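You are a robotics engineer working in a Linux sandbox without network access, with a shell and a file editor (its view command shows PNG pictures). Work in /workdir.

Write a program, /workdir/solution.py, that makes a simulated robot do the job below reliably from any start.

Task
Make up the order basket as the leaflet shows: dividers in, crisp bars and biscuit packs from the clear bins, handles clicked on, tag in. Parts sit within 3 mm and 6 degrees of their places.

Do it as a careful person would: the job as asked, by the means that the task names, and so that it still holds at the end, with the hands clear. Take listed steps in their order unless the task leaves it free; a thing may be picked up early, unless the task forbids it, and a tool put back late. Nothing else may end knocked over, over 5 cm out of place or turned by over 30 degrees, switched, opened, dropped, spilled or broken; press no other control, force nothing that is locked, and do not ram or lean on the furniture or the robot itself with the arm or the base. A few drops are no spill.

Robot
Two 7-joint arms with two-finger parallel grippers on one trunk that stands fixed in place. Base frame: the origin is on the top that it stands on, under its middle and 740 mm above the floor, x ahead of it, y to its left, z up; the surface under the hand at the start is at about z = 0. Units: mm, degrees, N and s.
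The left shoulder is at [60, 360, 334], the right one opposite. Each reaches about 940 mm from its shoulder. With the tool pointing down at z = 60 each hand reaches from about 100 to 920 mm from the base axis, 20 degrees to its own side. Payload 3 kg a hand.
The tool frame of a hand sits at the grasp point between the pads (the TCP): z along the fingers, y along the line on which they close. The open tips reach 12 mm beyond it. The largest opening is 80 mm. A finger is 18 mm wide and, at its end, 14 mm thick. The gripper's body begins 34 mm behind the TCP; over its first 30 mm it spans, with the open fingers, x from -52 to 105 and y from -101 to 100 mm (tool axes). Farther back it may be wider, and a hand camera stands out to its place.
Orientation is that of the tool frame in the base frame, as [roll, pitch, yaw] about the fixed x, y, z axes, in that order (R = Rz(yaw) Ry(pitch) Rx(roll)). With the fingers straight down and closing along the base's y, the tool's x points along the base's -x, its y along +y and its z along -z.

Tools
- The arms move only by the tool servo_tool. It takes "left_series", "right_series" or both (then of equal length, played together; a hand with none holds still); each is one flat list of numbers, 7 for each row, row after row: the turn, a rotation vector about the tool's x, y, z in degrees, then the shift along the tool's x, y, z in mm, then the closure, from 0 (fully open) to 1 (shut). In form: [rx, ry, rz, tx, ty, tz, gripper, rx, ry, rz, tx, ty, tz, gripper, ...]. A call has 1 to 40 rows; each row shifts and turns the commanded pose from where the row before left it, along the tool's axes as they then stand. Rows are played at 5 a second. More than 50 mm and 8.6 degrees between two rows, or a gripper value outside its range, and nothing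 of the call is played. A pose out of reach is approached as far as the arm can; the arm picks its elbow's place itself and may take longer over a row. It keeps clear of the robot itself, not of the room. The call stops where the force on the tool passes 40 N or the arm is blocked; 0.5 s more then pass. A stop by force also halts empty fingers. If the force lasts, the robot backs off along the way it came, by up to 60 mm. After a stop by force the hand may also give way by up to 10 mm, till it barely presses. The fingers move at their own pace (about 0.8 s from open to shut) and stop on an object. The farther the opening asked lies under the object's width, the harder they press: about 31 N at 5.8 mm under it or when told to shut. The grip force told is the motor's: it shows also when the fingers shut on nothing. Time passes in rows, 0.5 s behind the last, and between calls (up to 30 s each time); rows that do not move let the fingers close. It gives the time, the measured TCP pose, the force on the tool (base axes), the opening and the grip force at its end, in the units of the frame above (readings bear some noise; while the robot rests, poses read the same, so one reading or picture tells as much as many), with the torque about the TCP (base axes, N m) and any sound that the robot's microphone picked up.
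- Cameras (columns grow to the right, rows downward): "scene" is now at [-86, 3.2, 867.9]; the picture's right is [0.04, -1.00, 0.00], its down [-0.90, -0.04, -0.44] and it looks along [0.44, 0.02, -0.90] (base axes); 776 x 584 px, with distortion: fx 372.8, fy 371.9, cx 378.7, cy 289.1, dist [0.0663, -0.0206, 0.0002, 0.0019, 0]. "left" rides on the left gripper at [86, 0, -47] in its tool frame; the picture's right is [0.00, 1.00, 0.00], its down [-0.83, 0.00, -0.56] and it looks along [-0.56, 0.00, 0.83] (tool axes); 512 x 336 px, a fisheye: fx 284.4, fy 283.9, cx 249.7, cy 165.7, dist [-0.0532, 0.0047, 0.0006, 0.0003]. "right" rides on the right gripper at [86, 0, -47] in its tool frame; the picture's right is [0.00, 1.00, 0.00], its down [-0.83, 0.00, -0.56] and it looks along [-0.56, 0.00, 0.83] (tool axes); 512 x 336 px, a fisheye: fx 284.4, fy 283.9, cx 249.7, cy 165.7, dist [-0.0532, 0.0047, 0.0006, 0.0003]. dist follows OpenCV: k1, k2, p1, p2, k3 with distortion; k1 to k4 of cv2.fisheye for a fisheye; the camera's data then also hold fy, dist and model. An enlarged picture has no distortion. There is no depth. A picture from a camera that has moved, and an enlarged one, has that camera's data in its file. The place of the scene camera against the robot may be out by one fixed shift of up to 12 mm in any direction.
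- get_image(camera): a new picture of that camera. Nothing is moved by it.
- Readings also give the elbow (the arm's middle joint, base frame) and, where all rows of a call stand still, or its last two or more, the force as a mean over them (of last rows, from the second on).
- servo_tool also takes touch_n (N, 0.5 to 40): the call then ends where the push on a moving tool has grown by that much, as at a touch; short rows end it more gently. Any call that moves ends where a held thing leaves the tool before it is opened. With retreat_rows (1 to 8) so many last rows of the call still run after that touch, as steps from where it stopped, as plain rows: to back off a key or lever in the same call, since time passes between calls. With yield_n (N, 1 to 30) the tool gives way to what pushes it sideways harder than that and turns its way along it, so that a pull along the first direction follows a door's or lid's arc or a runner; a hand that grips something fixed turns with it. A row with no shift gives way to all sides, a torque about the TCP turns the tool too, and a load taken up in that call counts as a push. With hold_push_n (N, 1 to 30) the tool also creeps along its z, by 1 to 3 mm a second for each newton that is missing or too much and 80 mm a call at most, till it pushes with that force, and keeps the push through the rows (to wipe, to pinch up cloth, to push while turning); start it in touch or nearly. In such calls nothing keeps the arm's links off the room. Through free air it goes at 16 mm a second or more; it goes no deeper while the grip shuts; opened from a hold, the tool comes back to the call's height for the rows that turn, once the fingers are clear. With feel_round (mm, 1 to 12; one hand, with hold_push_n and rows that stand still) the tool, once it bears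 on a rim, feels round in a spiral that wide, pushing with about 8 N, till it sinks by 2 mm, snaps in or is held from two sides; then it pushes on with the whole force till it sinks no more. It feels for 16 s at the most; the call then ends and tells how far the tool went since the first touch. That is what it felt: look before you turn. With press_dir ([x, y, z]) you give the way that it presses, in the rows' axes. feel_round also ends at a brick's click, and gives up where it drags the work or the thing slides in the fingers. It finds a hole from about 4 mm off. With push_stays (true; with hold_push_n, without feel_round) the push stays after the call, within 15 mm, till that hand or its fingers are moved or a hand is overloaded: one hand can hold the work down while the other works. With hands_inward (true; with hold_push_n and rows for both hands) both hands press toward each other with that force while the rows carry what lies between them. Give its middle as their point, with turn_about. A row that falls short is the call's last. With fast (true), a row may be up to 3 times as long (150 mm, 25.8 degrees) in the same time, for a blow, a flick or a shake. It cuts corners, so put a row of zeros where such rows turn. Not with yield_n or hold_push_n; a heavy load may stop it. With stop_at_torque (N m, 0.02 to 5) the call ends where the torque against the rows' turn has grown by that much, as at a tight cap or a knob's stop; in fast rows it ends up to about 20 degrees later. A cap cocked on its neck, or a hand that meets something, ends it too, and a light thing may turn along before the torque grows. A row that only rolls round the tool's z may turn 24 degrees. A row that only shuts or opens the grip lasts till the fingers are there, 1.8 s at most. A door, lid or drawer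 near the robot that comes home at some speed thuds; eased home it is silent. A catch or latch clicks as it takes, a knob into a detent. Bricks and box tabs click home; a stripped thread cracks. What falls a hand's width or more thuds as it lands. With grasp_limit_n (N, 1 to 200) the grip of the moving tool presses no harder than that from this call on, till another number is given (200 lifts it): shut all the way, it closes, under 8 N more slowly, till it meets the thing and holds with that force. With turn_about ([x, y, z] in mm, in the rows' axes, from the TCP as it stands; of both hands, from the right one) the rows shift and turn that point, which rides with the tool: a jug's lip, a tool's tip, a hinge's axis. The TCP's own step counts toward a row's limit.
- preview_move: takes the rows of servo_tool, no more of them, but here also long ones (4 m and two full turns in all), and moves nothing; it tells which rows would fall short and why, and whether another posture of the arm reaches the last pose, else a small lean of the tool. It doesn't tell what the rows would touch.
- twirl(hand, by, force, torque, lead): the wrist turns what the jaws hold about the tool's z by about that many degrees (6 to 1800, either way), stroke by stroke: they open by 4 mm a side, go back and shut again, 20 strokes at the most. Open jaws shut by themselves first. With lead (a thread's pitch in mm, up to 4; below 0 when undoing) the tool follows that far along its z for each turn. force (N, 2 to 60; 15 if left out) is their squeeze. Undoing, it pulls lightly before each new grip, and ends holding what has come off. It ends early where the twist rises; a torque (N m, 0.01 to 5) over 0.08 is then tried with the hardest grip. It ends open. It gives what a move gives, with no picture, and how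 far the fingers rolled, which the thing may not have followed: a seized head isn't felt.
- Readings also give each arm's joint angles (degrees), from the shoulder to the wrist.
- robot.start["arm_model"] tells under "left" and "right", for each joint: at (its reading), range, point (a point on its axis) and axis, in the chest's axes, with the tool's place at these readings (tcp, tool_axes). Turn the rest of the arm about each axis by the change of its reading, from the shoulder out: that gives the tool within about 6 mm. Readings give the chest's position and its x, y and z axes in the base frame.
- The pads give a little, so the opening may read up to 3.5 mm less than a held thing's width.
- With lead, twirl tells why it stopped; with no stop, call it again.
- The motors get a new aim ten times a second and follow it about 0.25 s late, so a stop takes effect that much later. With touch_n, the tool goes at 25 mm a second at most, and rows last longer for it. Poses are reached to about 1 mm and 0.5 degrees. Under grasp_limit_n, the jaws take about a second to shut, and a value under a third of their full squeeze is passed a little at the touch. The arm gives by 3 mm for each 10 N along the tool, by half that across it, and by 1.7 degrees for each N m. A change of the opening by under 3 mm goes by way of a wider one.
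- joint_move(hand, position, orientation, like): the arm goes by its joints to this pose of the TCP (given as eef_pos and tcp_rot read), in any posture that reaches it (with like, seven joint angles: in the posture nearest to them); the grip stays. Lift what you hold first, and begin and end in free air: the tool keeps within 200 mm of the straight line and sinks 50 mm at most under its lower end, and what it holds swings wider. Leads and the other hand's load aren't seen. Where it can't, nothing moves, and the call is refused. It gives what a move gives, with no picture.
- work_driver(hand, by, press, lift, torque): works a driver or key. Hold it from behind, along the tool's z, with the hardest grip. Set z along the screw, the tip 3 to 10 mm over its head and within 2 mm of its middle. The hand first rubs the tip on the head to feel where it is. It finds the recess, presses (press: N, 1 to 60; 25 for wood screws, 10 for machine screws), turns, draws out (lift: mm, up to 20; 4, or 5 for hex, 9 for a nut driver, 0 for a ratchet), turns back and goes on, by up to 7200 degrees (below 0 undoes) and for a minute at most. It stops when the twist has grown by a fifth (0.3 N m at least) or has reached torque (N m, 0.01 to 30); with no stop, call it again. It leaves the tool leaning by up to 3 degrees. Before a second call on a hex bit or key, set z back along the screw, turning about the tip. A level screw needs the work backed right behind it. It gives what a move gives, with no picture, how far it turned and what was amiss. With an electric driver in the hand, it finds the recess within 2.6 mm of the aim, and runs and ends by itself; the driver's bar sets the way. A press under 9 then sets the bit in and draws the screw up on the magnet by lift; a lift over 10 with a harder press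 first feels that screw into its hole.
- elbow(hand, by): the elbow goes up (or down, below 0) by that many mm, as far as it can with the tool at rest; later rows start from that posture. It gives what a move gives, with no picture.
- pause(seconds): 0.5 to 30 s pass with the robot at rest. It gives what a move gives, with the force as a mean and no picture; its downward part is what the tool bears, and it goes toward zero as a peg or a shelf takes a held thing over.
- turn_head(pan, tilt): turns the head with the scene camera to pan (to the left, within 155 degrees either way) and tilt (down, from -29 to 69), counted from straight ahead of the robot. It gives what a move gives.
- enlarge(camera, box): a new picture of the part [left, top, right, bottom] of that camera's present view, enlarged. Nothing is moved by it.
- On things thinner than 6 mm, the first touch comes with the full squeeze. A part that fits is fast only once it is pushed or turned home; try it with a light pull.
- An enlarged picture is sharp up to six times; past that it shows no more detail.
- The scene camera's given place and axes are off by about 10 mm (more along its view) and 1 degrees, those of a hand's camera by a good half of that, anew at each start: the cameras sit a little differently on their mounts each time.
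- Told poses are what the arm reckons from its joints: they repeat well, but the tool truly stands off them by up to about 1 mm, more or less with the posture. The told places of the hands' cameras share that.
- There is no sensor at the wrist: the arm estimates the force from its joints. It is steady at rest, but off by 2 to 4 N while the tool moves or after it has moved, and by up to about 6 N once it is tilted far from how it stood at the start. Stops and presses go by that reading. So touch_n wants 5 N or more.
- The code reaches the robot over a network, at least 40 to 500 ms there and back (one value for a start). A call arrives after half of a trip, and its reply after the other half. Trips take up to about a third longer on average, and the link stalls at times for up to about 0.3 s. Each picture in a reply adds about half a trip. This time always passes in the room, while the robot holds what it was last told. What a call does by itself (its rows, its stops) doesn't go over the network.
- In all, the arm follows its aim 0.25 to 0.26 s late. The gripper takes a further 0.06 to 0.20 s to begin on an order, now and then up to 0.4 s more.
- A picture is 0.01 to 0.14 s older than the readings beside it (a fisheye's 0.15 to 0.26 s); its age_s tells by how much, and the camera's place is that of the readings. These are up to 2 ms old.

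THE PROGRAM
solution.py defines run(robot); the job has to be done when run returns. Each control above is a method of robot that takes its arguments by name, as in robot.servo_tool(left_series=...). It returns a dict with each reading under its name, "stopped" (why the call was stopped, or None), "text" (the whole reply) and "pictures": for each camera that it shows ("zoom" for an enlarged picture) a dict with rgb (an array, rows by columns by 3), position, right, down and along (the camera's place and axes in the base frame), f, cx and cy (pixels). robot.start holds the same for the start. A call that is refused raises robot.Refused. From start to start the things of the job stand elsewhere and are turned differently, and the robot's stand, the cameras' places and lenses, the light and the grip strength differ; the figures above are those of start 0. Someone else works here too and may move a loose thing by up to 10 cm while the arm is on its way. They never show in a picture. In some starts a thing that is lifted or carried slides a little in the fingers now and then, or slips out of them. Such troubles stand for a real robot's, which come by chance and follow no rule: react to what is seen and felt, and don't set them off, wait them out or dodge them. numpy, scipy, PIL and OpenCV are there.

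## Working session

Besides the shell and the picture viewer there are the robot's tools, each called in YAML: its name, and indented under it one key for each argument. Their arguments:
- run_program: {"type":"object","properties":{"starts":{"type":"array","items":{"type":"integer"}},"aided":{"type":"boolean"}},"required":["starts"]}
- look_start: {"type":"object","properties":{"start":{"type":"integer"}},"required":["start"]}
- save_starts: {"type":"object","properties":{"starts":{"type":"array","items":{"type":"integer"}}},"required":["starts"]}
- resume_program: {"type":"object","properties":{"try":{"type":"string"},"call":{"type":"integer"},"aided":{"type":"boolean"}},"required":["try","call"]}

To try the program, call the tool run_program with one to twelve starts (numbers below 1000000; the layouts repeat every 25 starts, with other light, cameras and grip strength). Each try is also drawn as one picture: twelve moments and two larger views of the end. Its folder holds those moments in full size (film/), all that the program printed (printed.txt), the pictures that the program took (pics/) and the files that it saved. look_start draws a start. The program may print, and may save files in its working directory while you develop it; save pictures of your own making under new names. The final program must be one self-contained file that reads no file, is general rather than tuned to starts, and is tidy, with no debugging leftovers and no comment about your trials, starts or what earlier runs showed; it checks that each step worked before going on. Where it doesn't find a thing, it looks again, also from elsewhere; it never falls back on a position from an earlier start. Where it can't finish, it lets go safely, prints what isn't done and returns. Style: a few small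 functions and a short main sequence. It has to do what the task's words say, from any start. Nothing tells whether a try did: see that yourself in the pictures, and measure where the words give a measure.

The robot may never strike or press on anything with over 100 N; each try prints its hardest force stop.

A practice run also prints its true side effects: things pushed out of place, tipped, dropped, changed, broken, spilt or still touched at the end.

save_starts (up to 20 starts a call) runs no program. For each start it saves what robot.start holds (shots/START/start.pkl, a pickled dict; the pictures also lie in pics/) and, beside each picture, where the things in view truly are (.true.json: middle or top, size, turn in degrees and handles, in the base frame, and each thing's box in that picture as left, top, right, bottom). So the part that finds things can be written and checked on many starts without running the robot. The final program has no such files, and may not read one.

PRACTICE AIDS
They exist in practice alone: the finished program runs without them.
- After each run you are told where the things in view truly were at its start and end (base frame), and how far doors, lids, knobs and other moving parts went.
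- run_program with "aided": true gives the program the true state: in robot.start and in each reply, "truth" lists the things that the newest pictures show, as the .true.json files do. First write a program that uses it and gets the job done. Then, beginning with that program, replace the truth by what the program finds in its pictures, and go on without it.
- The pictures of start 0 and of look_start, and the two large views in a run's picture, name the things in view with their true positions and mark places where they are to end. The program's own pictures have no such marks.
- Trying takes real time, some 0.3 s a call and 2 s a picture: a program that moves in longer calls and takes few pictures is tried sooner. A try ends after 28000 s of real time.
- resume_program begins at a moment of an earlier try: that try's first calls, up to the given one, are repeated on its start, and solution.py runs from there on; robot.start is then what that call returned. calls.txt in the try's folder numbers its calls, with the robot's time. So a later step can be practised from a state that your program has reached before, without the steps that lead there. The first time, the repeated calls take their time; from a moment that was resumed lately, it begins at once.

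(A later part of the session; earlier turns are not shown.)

run_program:
  starts: [7,9,2,3]
  aided: true

```text
start 7: the program ran to its end; ended at 471 s after 252 calls; force stops 0; side effects: none; picture: runs/016_start7/film.png
truly, at the start (base frame, mm): small order basket middle [322.0, -36.0, 39.0], turned -89.0 degrees; basket divider middle [502.0, 75.0, 46.0], turned -97.0 degrees; basket divider middle [468.0, -193.0, 46.0], turned -97.0 degrees; pick-up tag middle [485.0, -59.0, 34.0], turned -97.0 degrees; crisp bar middle [345.0, 406.0, 18.0], turned -90.0 degrees; crisp bar middle [342.0, 350.0, 18.0], turned -93.0 degrees; crisp bar middle [340.0, 293.0, 18.0], turned -91.0 degrees; crisp bar middle [338.0, 236.0, 18.0], turned -94.0 degrees; milk biscuit pack middle [139.0, -190.0, 15.0], turned 178.0 degrees; milk biscuit pack middle [302.0, -378.0, 19.0], turned 45.0 degrees; peach biscuit pack middle [324.0, -527.0, 15.0], turned -106.0 degrees; peach biscuit pack middle [604.0, -394.0, 15.0], turned 23.0 degrees; clip-on handle middle [529.0, 316.0, 53.0], turned 2.0 degrees; clip-on handle middle [446.0, -389.0, 53.0], turned 0.0 degrees; left handle holder middle [529.0, 316.0, 10.0], turned -88.0 degrees; leaflet middle [661.0, -55.0, 133.0], turned -92.0 degrees
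truly, at the end (base frame, mm): small order basket middle [321.0, -34.0, 39.0], turned -89.0 degrees; basket divider middle [319.0, 46.0, 42.0], turned 1.0 degrees; basket divider middle [323.0, -113.0, 42.0], turned 1.0 degrees; pick-up tag middle [485.0, -59.0, 34.0], turned -97.0 degrees; crisp bar middle [320.0, 23.0, 18.0], turned 91.0 degrees; crisp bar middle [321.0, -90.0, 18.0], turned 92.0 degrees; crisp bar middle [320.0, -15.0, 18.0], turned 91.0 degrees; crisp bar middle [322.0, -53.0, 18.0], turned -91.0 degrees; milk biscuit pack middle [139.0, -190.0, 15.0], turned 178.0 degrees; milk biscuit pack middle [302.0, -378.0, 19.0], turned 45.0 degrees; peach biscuit pack middle [324.0, -527.0, 15.0], turned -106.0 degrees; peach biscuit pack middle [604.0, -394.0, 15.0], turned 23.0 degrees; clip-on handle middle [529.0, 316.0, 53.0], turned 2.0 degrees; clip-on handle middle [446.0, -389.0, 53.0], turned 0.0 degrees
he arm was stopped: stopped in row 6 (left hand): the force on the tool changed by as much as was asked; the commanded pose now lies on the r
Step 6: the arm was stopped: stopped in row 6 (right hand): the force on the tool changed by as much as was asked; the commanded pose now lies on the 
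Step 6: the arm was stopped: stopped in row 5 (right hand): the force on the tool changed by as much as was asked; the commanded pose now lies on the 
Step 7: the move was refused: it found no way there; nothing moved
Step 7: the move was refused: it found no way there; nothing moved
Step 7: the move was refused: it found no way there; nothing moved
Not done: milk, milk, peach, peach, handle, handle, tag

start 9: the program ran to its end; ended at 401 s after 214 calls; force stops 0; side effects: none; picture: runs/016_start9/film.png
truly, at the start (base frame, mm): small order basket middle [344.0, -195.0, 39.0], turned -96.0 degrees; basket divider middle [494.0, -60.0, 46.0], turned -90.0 degrees; basket divider middle [492.0, -330.0, 46.0], turned -90.0 degrees; pick-up tag middle [493.0, -195.0, 34.0], turned -90.0 degrees; crisp bar middle [326.0, 243.0, 18.0], turned -93.0 degrees; crisp bar middle [96.0, -150.0, 14.0], turned 176.0 degrees; crisp bar middle [317.0, 129.0, 18.0], turned -93.0 degrees; crisp bar middle [312.0, 72.0, 18.0], turned -97.0 degrees; milk biscuit pack middle [329.0, -677.0, 15.0], turned 160.0 degrees; milk biscuit pack middle [553.0, -595.0, 15.0], turned 169.0 degrees; peach biscuit pack middle [355.0, -552.0, 19.0], turned -88.0 degrees; clip-on handle middle [511.0, 132.0, 53.0], turned -2.0 degrees; clip-on handle middle [464.0, -579.0, 53.0], turned -10.0 degrees; left handle holder middle [511.0, 132.0, 10.0], turned -92.0 degrees; leaflet middle [656.0, -230.0, 133.0], turned -87.0 degrees; divider holder middle [493.0, -195.0, 10.0], turned -90.0 degrees
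truly, at the end (base frame, mm): small order basket middle [338.0, -193.0, 39.0], turned -95.0 degrees; basket divider middle [346.0, -115.0, 42.0], turned -6.0 degrees; basket divider middle [331.0, -272.0, 42.0], turned 175.0 degrees; pick-up tag middle [492.0, -195.0, 34.0], turned -90.0 degrees; crisp bar middle [339.0, -176.0, 18.0], turned -94.0 degrees; crisp bar middle [344.0, -137.0, 18.0], turned -96.0 degrees; crisp bar middle [332.0, -251.0, 18.0], turned -96.0 degrees; crisp bar middle [312.0, 72.0, 18.0], turned -97.0 degrees; milk biscuit pack middle [329.0, -677.0, 15.0], turned 160.0 degrees; milk biscuit pack middle [553.0, -595.0, 15.0], turned 169.0 degrees; peach biscuit pack middle [109.0, -549.0, 15.0], turned -26.0 degrees; peach biscuit pack middle [355.0, -552.0, 19.0], turned -88.0 degrees; clip-on handle middle [511.0, 132.0, 53.0], turned -2.0 degrees; clip-on handle middle [464.0, -579.0, 53.0], turned -10.0 degrees
Step 4: the arm was stopped: out of reach
Step 4: the arm was stopped: out of reach
Step 5: the bar is not in its place
Step 5: the bar is not in its place
Step 5: the bar is not in its place
Not done: bar, bar, milk, milk, peach, peach, handle, handle, tag

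start 2: the program ran to its end; ended at 311 s after 144 calls; force stops 0; side effects: none; picture: runs/016_start2/film.png
truly, at the start (base frame, mm): small order basket middle [320.0, -208.0, 39.0], turned -86.0 degrees; basket divider middle [483.0, -58.0, 46.0], turned -82.0 degrees; basket divider middle [523.0, -325.0, 46.0], turned -82.0 degrees; pick-up tag middle [503.0, -192.0, 34.0], turned -82.0 degrees; crisp bar middle [618.0, 131.0, 14.0], turned -7.0 degrees; crisp bar middle [269.0, 167.0, 18.0], turned -8.0 degrees; crisp bar middle [113.0, 66.0, 14.0], turned -143.0 degrees; crisp bar middle [317.0, 72.0, 18.0], turned -92.0 degrees; milk biscuit pack middle [303.0, -560.0, 19.0], turned -104.0 degrees; milk biscuit pack middle [355.0, -468.0, 19.0], turned -92.0 degrees; peach biscuit pack middle [376.0, -660.0, 15.0], turned 70.0 degrees; clip-on handle middle [451.0, 143.0, 53.0], turned -4.0 degrees; clip-on handle middle [500.0, -559.0, 53.0], turned -19.0 degrees; leaflet middle [674.0, -195.0, 133.0], turned -90.0 degrees; right handle holder middle [500.0, -559.0, 10.0], turned -109.0 degrees; divider holder middle [503.0, -192.0, 10.0], turned -82.0 degrees
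truly, at the end (base frame, mm): small order basket middle [315.0, -209.0, 39.0], turned -86.0 degrees; basket divider middle [310.0, -131.0, 42.0], turned 4.0 degrees; basket divider middle [321.0, -288.0, 42.0], turned -176.0 degrees; pick-up tag middle [503.0, -192.0, 34.0], turned -82.0 degrees; crisp bar middle [311.0, -154.0, 18.0], turned 94.0 degrees; crisp bar middle [271.0, 161.0, 18.0], turned -8.0 degrees; crisp bar middle [113.0, 66.0, 14.0], turned -143.0 degrees; crisp bar middle [318.0, 66.0, 18.0], turned -92.0 degrees; milk biscuit pack middle [303.0, -560.0, 19.0], turned -104.0 degrees; milk biscuit pack middle [355.0, -468.0, 19.0], turned -92.0 degrees; peach biscuit pack middle [96.0, -542.0, 15.0], turned 2.0 degrees; peach biscuit pack middle [376.0, -660.0, 15.0], turned 70.0 degrees; clip-on handle middle [451.0, 143.0, 53.0], turned -4.0 degrees; clip-on handle middle [500.0, -559.0, 53.0], turned -19.0 degrees
Step 4: the arm was stopped: stopped in row 6 (left hand): the force on the tool changed by as much as was asked; the commanded pose now lies on the r
Step 4: the arm was stopped: stopped in row 6 (left hand): the force on the tool changed by as much as was asked; the commanded pose now lies on the r
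Step 4: the arm was stopped: stopped in row 6 (left hand): the force on the tool changed by as much as was asked; the commanded pose now lies on the r
Not done: bar, bar, bar, milk, milk, peach, peach, handle, handle, tag

start 3: the program ran to its end; ended at 232 s after 128 calls; force stops 0; side effects: none; picture: runs/016_start3/film.png
truly, at the start (base frame, mm): small order basket middle [322.0, -380.0, 39.0], turned -89.0 degrees; basket divider middle [454.0, -241.0, 46.0], turned -88.0 degrees; basket divider middle [462.0, -511.0, 46.0], turned -88.0 degrees; pick-up tag middle [458.0, -376.0, 34.0], turned -88.0 degrees; crisp bar middle [322.0, 47.0, 18.0], turned -92.0 degrees; crisp bar middle [154.0, -126.0, 14.0], turned -9.0 degrees; crisp bar middle [315.0, -67.0, 18.0], turned -92.0 degrees; crisp bar middle [312.0, -123.0, 18.0], turned -96.0 degrees; milk biscuit pack middle [146.0, -750.0, 15.0], turned -171.0 degrees; milk biscuit pack middle [182.0, -855.0, 15.0], turned -73.0 degrees; peach biscuit pack middle [344.0, -768.0, 19.0], turned -92.0 degrees; clip-on handle middle [494.0, -39.0, 53.0], turned -20.0 degrees; clip-on handle middle [543.0, -728.0, 53.0], turned 1.0 degrees; left handle holder middle [494.0, -39.0, 10.0], turned -110.0 degrees; low crisp bar bin middle [317.0, -38.0, 18.0], turned -94.0 degrees; leaflet middle [649.0, -389.0, 133.0], turned -96.0 degrees
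truly, at the end (base frame, mm): small order basket middle [322.0, -378.0, 39.0], turned -89.0 degrees; basket divider middle [322.0, -299.0, 42.0], turned -179.0 degrees; basket divider middle [323.0, -457.0, 42.0], turned -179.0 degrees; pick-up tag middle [458.0, -376.0, 34.0], turned -88.0 degrees; crisp bar middle [312.0, -320.0, 18.0], turned -90.0 degrees; crisp bar middle [154.0, -126.0, 14.0], turned -9.0 degrees; crisp bar middle [317.0, -63.0, 18.0], turned -91.0 degrees; crisp bar middle [315.0, -120.0, 18.0], turned -95.0 degrees; milk biscuit pack middle [146.0, -750.0, 15.0], turned -171.0 degrees; milk biscuit pack middle [182.0, -855.0, 15.0], turned -73.0 degrees; peach biscuit pack middle [344.0, -768.0, 19.0], turned -92.0 degrees; peach biscuit pack middle [94.0, -516.0, 15.0], turned -179.0 degrees; clip-on handle middle [494.0, -39.0, 53.0], turned -20.0 degrees; clip-on handle middle [543.0, -728.0, 53.0], turned 1.0 degrees; decimal point tile middle [249.0, 811.0, 43.0], turned -90.0 degrees; number one tile middle [249.0, 877.0, 43.0], turned -90.0 degrees
Step 3: the arm was stopped: stopped in row 6 (right hand): the force on the tool changed by as much as was asked; the commanded pose now lies on the 
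Step 3: the arm was stopped: stopped in row 6 (right hand): the force on the tool changed by as much as was asked; the commanded pose now lies on the 
Step 3: the hand finds no way to the place
Not done: bar, bar, bar, bar, milk, milk, peach, peach, handle, handle, tag
```

```bash
cd /workdir && for s in 7 9; do echo == $s; cut -c1-190 runs/016_start$s/trace.txt | sed 's/the force on the tool changed by as much as was asked.*/TOUCH/'; done
```

```text
== 7
[42 t=74] camera right 4 [7.4, 4.9, 1.1]
[54 t=96] camera left 4 [3.9, 0.8, 4.8]
[54 t=96] stock ['right', 'left'] bas(322,-36)0.00 lea(566,-51)0.26 han(450,-388)1.47 han(531,317)1.37 bar(340,239)2.24 bar(342,296)1.63 bar(342,351)1.13 bar(344,409)0.74 pea(603,-391)1.14 p
[54 t=96] PICK divider [501.6, 76.2] left cost 0.3 hold 0.0 0 4 (180, 0, 0)
[59 t=135]   seen (-0.7 -0.1 0.0 y-0.3 t0)
[64 t=143]   picked 3.5
[66 t=147]   lined: held 0.63/0.85 (-0.7 0.1 0.0 y0.3 t0) slid [-0.0, 0.0, 0.0] pitch -0.0 basket 0.92/0.69 (-1.5 0.2 0.0 y-0.3 t0) fall 0
[68 t=149]   lined: held 0.63/0.80 (0.2 -0.5 1.0 y-0.3 t0) slid [-0.0, 0.0, 0.0] pitch -0.0 basket 0.64/0.78 (-0.5 0.1 0.0 y-0.3 t0) fall 0
   [72 servo_tool t=159] {'stopped': 'stopped in row 5 (left hand): TOUCH'}
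[72 t=159]   lowered True (0, 0) [-2.2, -0.2, 0.3] [0.6, -1.4, 0.3]
[76 t=165]   measured divider True 0.98/0.86 [0.0, 0.3, 0.0] yaw -0.4 vs truth (0.3 1.3 0.0 y-0.4 t0) basket 0.94/0.71 (-2.0 -0.3 0.0 y0.0 t0)
[76 t=165] PICK divider [469.5, -192.1] left cost 0.3 hold 0.0 0 4 (180, 0, 0)
[81 t=172]   seen (-1.7 0.4 0.0 y-0.4 t0)
[86 t=181]   picked 3.5
[88 t=184]   lined: held 0.60/0.88 (-0.9 -0.0 0.0 y0.0 t0) slid [-0.0, 0.0, 0.0] pitch -0.0 basket 0.93/0.77 (-2.4 0.3 0.0 y-0.1 t0) fall 0
[90 t=186]   lined: held 0.62/0.77 (-2.4 -0.5 1.0 y-0.1 t0) slid [-0.0, 0.0, 0.0] pitch -0.0 basket 0.72/0.84 (-2.9 1.0 0.0 y0.0 t0) fall 0
   [94 servo_tool t=197] {'stopped': 'stopped in row 5 (left hand): TOUCH'}
[94 t=197]   lowered True (0, 0) [-1.7, -0.3, -0.1] [1.0, 0.3, 1.2]
[98 t=202]   measured divider True 0.98/0.79 [0.2, -0.5, 0.0] yaw 0.0 vs truth (-0.1 1.8 0.0 y0.0 t0) basket 0.95/0.70 (-2.2 0.3 0.0 y0.0 t0)
[98 t=202] PICK bar [344.4, 409.3] left cost 6.6 hold -33.0 0 30 (0, 0, 0)
[102 t=208]   seen (0.2 -1.9 -2.0 y-0.1 t0)
   [104 servo_tool t=215] {'stopped': 'stopped in row 6 (left hand): TOUCH'}
Step 3: the arm was stopped: stopped in row 6 (left hand): TOUCH
[105 t=217] PICK bar [344.8, 407.9] left cost 6.8 hold -33.0 0 30 (0, 0, 0)
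[108 t=221]   seen (-0.5 -0.6 -2.0 y-0.1 t0)
[113 t=232]   picked 29.4
[115 t=236]   lined: held 0.84/0.89 (0.3 1.1 -1.5 y0.1 t0) slid [0.9, 1.7, 0.5] pitch 0.7 basket 0.55/0.77 (-1.0 0.1 0.0 y-0.0 t0) fall 46
[117 t=238]   lined: held 0.84/0.84 (1.1 1.9 -1.9 y-0.2 t1) slid [0.9, 1.4, 0.7] pitch 0.6 basket 0.28/0.92 (1.6 1.3 0.0 y-0.4 t0) fall 46
[123 t=246]   measured bar True 0.88/0.79 [2.8, 1.4, -0.1] yaw 0.8 vs truth (0.1 2.3 -0.1 y-0.2 t0) basket 0.64/0.71 (-1.6 0.1 0.0 y-0.0 t0)
[123 t=246]   draw 2
[131 t=259]   measured bar True 1.00/0.86 [0.9, -0.1, -0.1] yaw -0.2 vs truth (1.2 0.9 -0.1 y-0.2 t0) basket 0.49/0.90 (-1.7 0.2 0.0 y-0.0 t0)
[131 t=259] PICK bar [343.1, 350.3] right cost 6.4 hold -33.0 0 30 (180, 0, 0)
[140 t=280]   seen (2.0 0.0 -2.0 y0.1 t0)
[145 t=291]   picked 29.8
[149 t=299]   lined: held 0.82/0.87 (4.2 1.7 -0.6 y-0.1 t0) slid [-2.2, -1.2, 1.4] pitch -0.5 basket 0.65/0.79 (0.7 1.1 0.0 y0.8 t0) fall 63
[151 t=300]   lined: held 0.82/0.86 (3.4 0.7 0.1 y-0.1 t1) slid [-1.6, -0.9, 1.5] pitch -0.4 basket 0.37/0.87 (-2.3 0.1 0.0 y0.3 t0) fall 62
[157 t=307]   measured bar True 0.88/0.97 [-3.1, 1.7, -0.2] yaw -0.5 vs truth (2.7 -0.1 -0.2 y0.1 t0) basket 0.79/0.83 (0.5 1.2 0.0 y0.6 t0)
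[157 t=307]   draw 3
[166 t=322]   measured bar True 1.00/0.90 [0.4, 0.6, 0.0] yaw 0.8 vs truth (1.2 1.2 0.0 y0.3 t0) basket 0.47/0.94 (-0.8 -0.7 0.0 y0.5 t0)
[166 t=322] PICK bar [339.5, 292.5] right cost 2.9 hold 0.0 0 30 (180, 0, 0)
[170 t=330]   seen (2.2 -0.3 -2.0 y-0.4 t0)
[175 t=340]   picked 29.4
[178 t=347]   lined: held 0.90/0.78 (2.2 0.8 -0.9 y-0.2 t0) slid [-0.3, -1.2, 1.1] pitch 0.2 basket 0.72/0.81 (0.9 1.4 0.0 y0.6 t0) fall 20
[180 t=349]   lined: held 0.83/0.83 (1.8 1.9 -0.3 y0.7 t0) slid [-0.5, -1.3, 0.8] pitch -0.9 basket 0.40/0.93 (-0.2 1.9 0.0 y0.5 t0) fall 20
[186 t=358]   measured bar True 1.00/0.99 [-1.1, 1.6, 0.3] yaw -1.1 vs truth (1.6 0.1 0.3 y0.4 t0) basket 0.96/0.83 (0.3 1.3 0.0 y0.5 t0)
[186 t=358]   draw 4
[195 t=374]   measured bar True 1.00/0.82 [1.0, 0.1, 0.3] yaw 0.0 vs truth (1.6 1.4 0.3 y0.5 t0) basket 0.53/0.88 (-1.5 0.1 0.0 y0.4 t0)
[195 t=374] PICK bar [337.4, 236.0] right cost 3.3 hold 0.0 0 30 (0, 0, -10)
[200 t=383]   seen (-3.2 -0.1 -2.0 y-0.0 t0)
   [202 servo_tool t=387] {'stopped': 'stopped in row 6 (right hand): TOUCH'}
Step 6: the arm was stopped: stopped in row 6 (right hand): TOUCH
[203 t=390] PICK bar [335.8, 236.2] right cost 3.3 hold 0.0 0 30 (0, 0, -10)
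[207 t=395]   seen (-2.8 -0.9 -2.0 y0.3 t0)
   [209 servo_tool t=400] {'stopped': 'stopped in row 5 (right hand): TOUCH'}
Step 6: the arm was stopped: stopped in row 5 (right hand): TOUCH
[210 t=402] PICK bar [336.2, 234.2] right cost 3.3 hold 0.0 0 30 (0, 0, -10)
[214 t=408]   seen (-2.7 -0.2 -2.0 y0.1 t0)
[219 t=418]   picked 29.8
[223 t=424]   lined: held 0.82/0.84 (-1.2 -3.0 -0.8 y0.5 t1) slid [0.8, -2.8, 2.2] pitch 1.9 basket 0.81/0.88 (0.3 -1.1 0.0 y0.5 t0) fall 22
[225 t=426]   lined: held 0.82/0.89 (-0.3 -3.1 0.1 y-0.2 t2) slid [1.4, -2.8, 2.3] pitch 1.2 basket 0.52/0.95 (1.5 -1.3 0.0 y0.5 t0) fall 22
[231 t=435]   measured bar True 1.00/0.85 [0.5, 0.2, 0.1] yaw -2.2 vs truth (-1.3 -0.1 0.1 y0.3 t0) basket 0.89/0.87 (0.4 -1.3 0.0 y0.5 t0)
[231 t=435] PICK milk [302.4, -375.6] left cost 5.1 hold 0.0 0 47 (0, 0, 0)
Step 7: the move was refused: it found no way there; nothing moved
[239 t=452] PICK milk [302.4, -375.6] left cost 4.4 hold 0.0 0 47 (0, 0, 0)
Step 7: the move was refused: it found no way there; nothing moved
[243 t=456] PICK milk [302.4, -375.6] left cost 4.4 hold 0.0 0 47 (0, 0, 0)
Step 7: the move was refused: it found no way there; nothing moved
Not done: milk, milk, peach, peach, handle, handle, tag
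[252 t=471] end; cpu 61.3
== 9
[39 t=66] camera right 4 [0.7, 3.7, -13.4]
[52 t=92] camera left 4 [1.4, -0.1, -11.6]
[52 t=92] stock ['right', 'left'] bas(343,-194)0.00 lea(559,-238)0.34 han(509,132)1.41 han(463,-577)1.29 bar(311,73)2.36 bar(315,130)1.57 bar(96,-150)1.36 bar(325,243)1.13 pea(357,-552)0.91 
[52 t=92] PICK divider [491.6, -59.4] left cost 0.3 hold 0.0 0 4 (180, 0, 0)
[57 t=130]   seen (-0.4 -1.9 0.0 y-0.1 t0)
[62 t=139]   picked 3.7
[64 t=142]   lined: held 0.83/0.95 (-0.2 -0.5 0.0 y0.2 t0) slid [-0.0, 0.0, 0.0] pitch -0.0 basket 0.99/0.77 (-0.3 -1.3 0.0 y0.4 t0) fall 0
[66 t=144]   lined: held 0.83/0.97 (-0.6 0.0 0.0 y0.4 t0) slid [-0.0, 0.0, 0.0] pitch -0.0 basket 0.75/0.72 (0.4 -2.4 0.0 y0.4 t0) fall 0
   [70 servo_tool t=155] {'stopped': 'stopped in row 5 (left hand): TOUCH'}
[70 t=155]   lowered True (0, 0) [-1.0, -0.0, -0.5] [1.7, 0.9, -0.6]
[74 t=159]   measured divider True 0.96/0.90 [0.3, 0.3, -0.0] yaw -0.7 vs truth (-1.9 -0.1 -0.0 y-0.5 t0) basket 0.98/0.77 (0.1 -1.8 0.0 y0.2 t0)
[74 t=159] PICK divider [493.0, -328.9] left cost 2.3 hold 0.0 15 4 (0, 0, 0)
[79 t=171]   seen (0.2 -2.3 0.0 y-0.4 t0)
[84 t=180]   picked 3.7
[87 t=188]   lined: held 0.69/0.88 (0.8 0.1 -0.0 y0.2 t0) slid [0.0, -0.0, -0.0] pitch 0.0 basket 0.99/0.85 (-0.3 -1.8 0.0 y0.1 t0) fall 0
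[89 t=190]   lined: held 0.68/0.85 (0.5 0.3 -0.0 y0.1 t0) slid [0.0, -0.0, -0.0] pitch 0.0 basket 0.71/0.81 (-1.2 -3.0 0.0 y0.2 t0) fall 0
   [93 servo_tool t=200] {'stopped': 'stopped in row 5 (left hand): TOUCH'}
[93 t=200]   lowered True (0, 0) [-1.6, 0.1, -0.5] [1.1, -0.7, 1.9]
[97 t=205]   measured divider True 1.00/0.83 [-0.1, 0.0, 0.0] yaw 0.4 vs truth (-2.5 -0.2 0.0 y-0.0 t0) basket 1.00/0.85 (0.6 -1.9 0.0 y-0.4 t0)
[97 t=205] PICK bar [95.3, -150.1] left cost 5.1 hold 33.0 0 30 (180, 0, 0)
[102 t=212]   seen (-1.3 -1.4 2.0 y-0.2 t0)
[107 t=222]   picked 29.7
[109 t=224]   lined: held 0.84/0.83 (-1.3 -0.4 -2.8 y-0.5 t0) slid [-0.1, -0.2, -4.8] pitch 0.7 basket 0.88/0.79 (0.4 -2.2 0.0 y-0.2 t0) fall 41
[111 t=226]   lined: held 0.86/0.84 (-1.9 -0.6 -3.4 y-0.3 t1) slid [0.9, 0.1, -5.1] pitch 1.1 basket 0.53/0.80 (0.6 -3.4 0.0 y-0.2 t0) fall 41
[117 t=235]   measured bar True 1.00/0.88 [5.4, 0.5, -0.0] yaw -1.2 vs truth (-1.9 -0.6 -0.0 y0.7 t0) basket 1.00/0.75 (0.6 -1.4 0.0 y-0.2 t0)
[117 t=235]   draw 2
[125 t=248]   measured bar True 1.00/0.64 [1.8, 0.9, 0.1] yaw 0.1 vs truth (-1.3 -0.4 0.1 y0.6 t0) basket 0.49/0.92 (0.2 -1.5 0.0 y-0.4 t0)
[125 t=248]   draw 2
[133 t=258]   measured bar True 1.00/0.65 [0.6, 0.2, -0.0] yaw 0.2 vs truth (-1.4 -0.3 -0.0 y0.8 t0) basket 0.49/0.92 (0.4 -1.3 0.0 y-0.4 t0)
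[133 t=258] PICK bar [315.0, 129.8] left cost 5.5 hold -33.0 0 30 (180, 0, 0)
[136 t=263]   seen (-1.6 0.2 -2.0 y0.0 t0)
[141 t=272]   picked 29.7
[144 t=276]   lined: held 0.93/0.84 (-1.3 0.5 -3.5 y-0.3 t0) slid [0.2, 0.2, -1.5] pitch -1.2 basket 0.68/0.79 (-1.0 -2.4 0.0 y-0.6 t0) fall 44
[146 t=278]   lined: held 0.89/0.86 (-1.6 0.1 -2.9 y0.2 t1) slid [-0.0, 0.1, -1.4] pitch -1.3 basket 0.50/0.83 (-0.9 -2.3 0.0 y-0.4 t0) fall 44
[152 t=286]   measured bar True 0.90/0.89 [-5.5, -2.0, -0.1] yaw -1.7 vs truth (-2.0 0.0 -0.1 y-0.3 t0) basket 0.82/0.84 (-0.6 -1.9 0.0 y-0.6 t0)
[152 t=286]   draw 3
Step 4: the arm was stopped: out of reach
[160 t=304]   measured bar True 0.62/0.94 [-2.3, -1.9, 0.0] yaw -0.6 vs truth (-2.1 -1.8 0.0 y-0.0 t0) basket 0.69/0.95 (1.0 -1.4 0.0 y-0.4 t0)
[160 t=304]   draw 3
Step 4: the arm was stopped: out of reach
[169 t=316]   measured bar True 1.00/0.80 [-1.2, -0.4, -0.1] yaw -0.3 vs truth (-2.3 0.3 -0.1 y0.3 t0) basket 0.49/0.90 (1.3 -1.6 0.0 y-0.4 t0)
[169 t=316] PICK bar [324.4, 243.8] right cost 3.6 hold 0.0 0 30 (180, 0, 0)
[177 t=336]   seen (2.4 -0.8 -2.0 y0.1 t0)
[182 t=346]   picked 29.7
[185 t=350]   lined: held 0.96/0.81 (1.4 -0.1 -1.3 y-0.6 t0) slid [1.4, -0.1, 0.7] pitch -0.5 basket 0.93/0.85 (-0.3 -0.3 0.0 y-0.3 t0) fall 20
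[187 t=352]   lined: held 1.00/0.84 (1.1 -0.2 -1.2 y-0.2 t1) slid [0.9, 0.1, 0.5] pitch -0.4 basket 0.68/0.92 (0.3 -1.4 0.0 y-0.2 t0) fall 20
[193 t=361]   measured bar True 1.00/0.89 [-3.7, 0.4, 0.2] yaw -2.2 vs truth (-0.3 0.4 0.2 y-0.5 t0) basket 1.00/0.86 (-0.0 -0.3 0.0 y-0.2 t0)
[193 t=361]   draw 4
[206 t=388]   measured bar None 1.00/0.32 [-0.0, 0.0, 0.0] yaw -0.0 vs truth (-0.7 0.9 0.0 y-1.3 t0) basket 0.58/0.92 (0.9 -1.3 0.0 y-0.3 t0)
Step 5: the bar is not in its place
[208 t=390]   measured bar None 1.00/0.32 [0.0, -0.0, 0.0] yaw -0.0 vs truth (-0.9 1.2 0.0 y-1.4 t0) basket 0.58/0.89 (0.5 -1.5 0.0 y-0.4 t0)
Step 5: the bar is not in its place
[210 t=391]   measured bar None 1.00/0.33 [-0.0, 0.0, 0.0] yaw 0.0 vs truth (-0.7 1.1 0.0 y-1.3 t0) basket 0.58/0.90 (0.6 -1.3 0.0 y-0.3 t0)
Step 5: the bar is not in its place
Not done: bar, bar, milk, milk, peach, peach, handle, handle, tag
[214 t=401] end; cpu 56.8
```

```bash
cd /workdir && for s in 2 3; do echo == $s; cut -c1-190 runs/016_start$s/trace.txt | sed 's/the force on the tool changed by as much as was asked.*/TOUCH/'; done
```

```text
== 2
[39 t=73] camera right 4 [5.1, 5.3, 9.7]
[51 t=96] camera left 4 [2.3, 1.4, -9.7]
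[51 t=96] stock ['right', 'left'] bas(319,-207)0.00 lea(576,-195)0.23 han(450,142)1.56 han(499,-556)1.19 bar(316,72)2.23 bar(113,65)1.75 bar(267,167)1.58 bar(618,130)0.91 pea(375,-656)0.79 p
[51 t=96] PICK divider [482.8, -57.7] left cost 0.3 hold 0.0 0 4 (180, 0, 0)
[56 t=136]   seen (0.3 -1.1 0.0 y0.6 t0)
[61 t=145]   picked 3.7
[63 t=148]   lined: held 0.71/0.95 (-0.7 -0.3 -1.0 y-0.3 t0) slid [-0.0, 0.0, 0.0] pitch -0.0 basket 0.99/0.70 (0.9 -1.0 0.0 y-0.1 t0) fall 0
[65 t=150]   lined: held 0.81/0.95 (0.6 -0.2 0.0 y-0.1 t0) slid [-0.0, 0.0, 0.0] pitch -0.0 basket 0.75/0.78 (1.5 -1.4 0.0 y-0.1 t0) fall 0
   [69 servo_tool t=162] {'stopped': 'stopped in row 5 (left hand): TOUCH'}
[69 t=162]   lowered True (0, 0) [-1.3, -0.3, -0.2] [1.2, -1.1, 0.9]
[73 t=167]   measured divider True 0.97/0.91 [0.4, 0.2, -0.0] yaw -0.3 vs truth (-0.9 -0.9 -0.0 y0.0 t0) basket 0.98/0.68 (0.8 -1.4 0.0 y0.3 t0)
[73 t=167] PICK divider [521.8, -325.0] left cost 2.1 hold 0.0 15 4 (0, 0, 0)
[78 t=180]   seen (0.7 -1.2 0.0 y0.3 t0)
[83 t=189]   picked 3.7
[86 t=197]   lined: held 0.67/0.88 (-0.2 0.6 -0.0 y0.3 t0) slid [0.0, -0.0, -0.0] pitch 0.0 basket 0.99/0.81 (0.2 -1.3 0.0 y0.2 t0) fall 0
[88 t=200]   lined: held 0.67/0.88 (0.4 0.0 0.0 y0.2 t0) slid [0.0, -0.0, -0.0] pitch 0.0 basket 0.69/0.82 (-0.5 -1.6 0.0 y0.3 t0) fall 0
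   [92 servo_tool t=211] {'stopped': 'stopped in row 5 (left hand): TOUCH'}
[92 t=211]   lowered True (0, 0) [-1.6, 0.1, 0.2] [1.7, -0.7, 1.9]
[96 t=217]   measured divider True 1.00/0.84 [-0.3, -0.2, 0.0] yaw 0.2 vs truth (-2.3 -0.8 0.0 y0.0 t0) basket 1.00/0.81 (0.9 -1.2 0.0 y-0.2 t0)
[96 t=217] PICK bar [617.6, 129.8] left cost 5.0 hold 33.0 0 30 (180, 0, 0)
[100 t=224]   seen (-1.0 -0.5 2.0 y-0.3 t0)
[105 t=234]   picked 29.6
[107 t=239]   lined: held 0.77/0.91 (0.3 -0.2 -1.7 y-0.2 t0) slid [-0.8, 0.4, -3.7] pitch 0.9 basket 0.87/0.76 (1.5 -1.4 0.0 y-0.1 t0) fall 42
[109 t=241]   lined: held 0.83/0.83 (-1.1 -0.4 -2.8 y0.1 t1) slid [1.1, 0.3, -4.4] pitch 0.8 basket 0.51/0.84 (1.8 -1.3 0.0 y-0.1 t0) fall 41
[115 t=251]   measured bar True 0.95/0.95 [1.9, -1.0, -0.0] yaw 0.1 vs truth (-0.2 -1.1 -0.0 y0.0 t0) basket 1.00/0.71 (1.3 -1.4 0.0 y-0.1 t0)
[115 t=251]   draw 2
[123 t=265]   measured bar True 1.00/0.85 [-0.1, -1.1, -0.2] yaw 0.5 vs truth (-0.6 -0.8 -0.2 y0.2 t0) basket 0.47/0.92 (0.8 -0.9 0.0 y-0.2 t0)
[123 t=265] PICK bar [312.5, 69.2] left cost 6.4 hold -33.0 0 30 (0, 0, 10)
[126 t=271]   seen (0.2 1.6 -2.0 y0.1 t0)
   [128 servo_tool t=276] {'stopped': 'stopped in row 6 (left hand): TOUCH'}
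Step 4: the arm was stopped: stopped in row 6 (left hand): TOUCH
[129 t=279] PICK bar [316.7, 70.4] left cost 6.4 hold -33.0 0 30 (0, 0, 10)
[132 t=283]   seen (0.3 1.4 -2.0 y0.4 t0)
   [134 servo_tool t=288] {'stopped': 'stopped in row 6 (left hand): TOUCH'}
Step 4: the arm was stopped: stopped in row 6 (left hand): TOUCH
[135 t=291] PICK bar [316.6, 70.6] left cost 6.4 hold -33.0 0 30 (0, 0, 10)
[138 t=295]   seen (0.9 1.3 -2.0 y0.1 t0)
   [140 servo_tool t=300] {'stopped': 'stopped in row 6 (left hand): TOUCH'}
Step 4: the arm was stopped: stopped in row 6 (left hand): TOUCH
Not done: bar, bar, bar, milk, milk, peach, peach, handle, handle, tag
[144 t=311] end; cpu 56.7
== 3
[40 t=66] camera right 4 [1.6, 6.4, 10.1]
[40 t=66] camera left 0 [0.0, 0.0, 0.0]
[40 t=66] stock ['right'] bas(324,-380)0.00 lea(556,-380)0.34 han(546,-731)0.53 han(490,-51)0.45 bar(313,-121)1.38 bar(317,-67)1.14 bar(324,47)0.77 bar(155,-126)0.75 pea(98,-516)0.71 pea(345
[40 t=66] PICK divider [455.4, -239.8] right cost 2.6 hold 0.0 15 4 (0, 0, 0)
[46 t=96]   seen (-1.6 0.8 0.0 y-0.2 t0)
[51 t=105]   picked 3.5
[54 t=110]   lined: held 0.62/0.94 (-1.5 0.5 -0.0 y-0.3 t0) slid [0.0, -0.0, -0.0] pitch 0.0 basket 0.99/0.83 (-0.4 2.7 0.0 y-0.2 t0) fall 0
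[56 t=112]   lined: held 0.61/0.91 (-1.6 0.6 0.0 y-0.2 t0) slid [0.0, -0.0, -0.0] pitch 0.0 basket 0.50/0.77 (-0.7 4.2 0.0 y-0.3 t0) fall 0
   [60 servo_tool t=122] {'stopped': 'stopped in row 5 (right hand): TOUCH'}
[60 t=122]   lowered True (0, 0) [-1.6, 0.3, 0.1] [-0.8, -0.7, 1.1]
[64 t=127]   measured divider True 1.00/0.82 [-0.8, 0.8, 0.1] yaw -0.0 vs truth (0.3 0.5 0.1 y-0.2 t0) basket 1.00/0.84 (-0.7 2.2 0.0 y-0.2 t0)
[64 t=127] PICK divider [462.9, -510.9] right cost 2.2 hold 0.0 15 4 (0, 0, 0)
[71 t=138]   seen (-1.4 0.1 0.0 y-0.3 t0)
[76 t=146]   picked 3.5
[80 t=153]   lined: held 0.61/0.91 (-1.9 0.9 1.0 y-0.2 t0) slid [0.0, -0.0, -0.0] pitch 0.0 basket 0.98/0.84 (-1.1 2.5 0.0 y-0.2 t0) fall 0
[82 t=154]   lined: held 0.61/0.94 (-1.7 0.9 1.0 y-0.2 t0) slid [0.0, -0.0, -0.0] pitch 0.0 basket 0.57/0.88 (-2.5 3.7 0.0 y-0.2 t0) fall 0
   [86 servo_tool t=165] {'stopped': 'stopped in row 4 (right hand): TOUCH'}
[86 t=165]   lowered True (0, 0) [-2.2, -0.5, 0.2] [0.5, -0.2, 0.8]
[90 t=170]   measured divider True 1.00/0.85 [-0.2, 0.4, 0.0] yaw -0.1 vs truth (1.4 1.1 0.0 y-0.3 t0) basket 1.00/0.83 (-0.6 1.5 0.0 y-0.2 t0)
[90 t=170] PICK bar [321.7, 49.2] right cost 6.7 hold -33.0 15 30 (180, 0, 0)
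[94 t=178]   seen (2.5 0.9 -2.0 y0.5 t0)
   [96 servo_tool t=182] {'stopped': 'stopped in row 6 (right hand): TOUCH'}
Step 3: the arm was stopped: stopped in row 6 (right hand): TOUCH
[97 t=185] PICK bar [324.6, 47.8] right cost 6.7 hold -33.0 15 30 (180, 0, 0)
[101 t=190]   seen (2.7 0.7 -2.0 y-0.5 t0)
   [103 servo_tool t=195] {'stopped': 'stopped in row 6 (right hand): TOUCH'}
Step 3: the arm was stopped: stopped in row 6 (right hand): TOUCH
[104 t=197] PICK bar [324.7, 48.6] right cost 6.7 hold -33.0 15 30 (180, 0, 0)
[108 t=202]   seen (2.5 0.7 -2.0 y-0.1 t0)
[113 t=211]   picked 29.7
[116 t=215]   lined: held 0.79/0.92 (3.9 2.5 0.1 y-0.1 t0) slid [-1.8, -2.2, 1.2] pitch -1.0 basket 0.68/0.83 (-0.0 2.8 0.0 y-0.1 t0) fall 62
[118 t=217]   lined: held 0.79/0.93 (3.7 2.5 -0.5 y-0.2 t1) slid [-1.6, -2.5, 1.7] pitch -1.2 basket 0.30/0.65 (-0.9 4.2 0.0 y-0.1 t0) fall 62
[124 t=224]   measured bar True 1.00/0.70 [-1.2, 1.5, 0.0] yaw -0.8 vs truth (9.9 0.0 0.0 y0.1 t0) basket 0.81/0.83 (-0.3 1.9 0.0 y-0.2 t0)
[124 t=224]   draw 2
Step 3: the hand finds no way to the place
Not done: bar, bar, bar, bar, milk, milk, peach, peach, handle, handle, tag
[128 t=232] end; cpu 32.6
```

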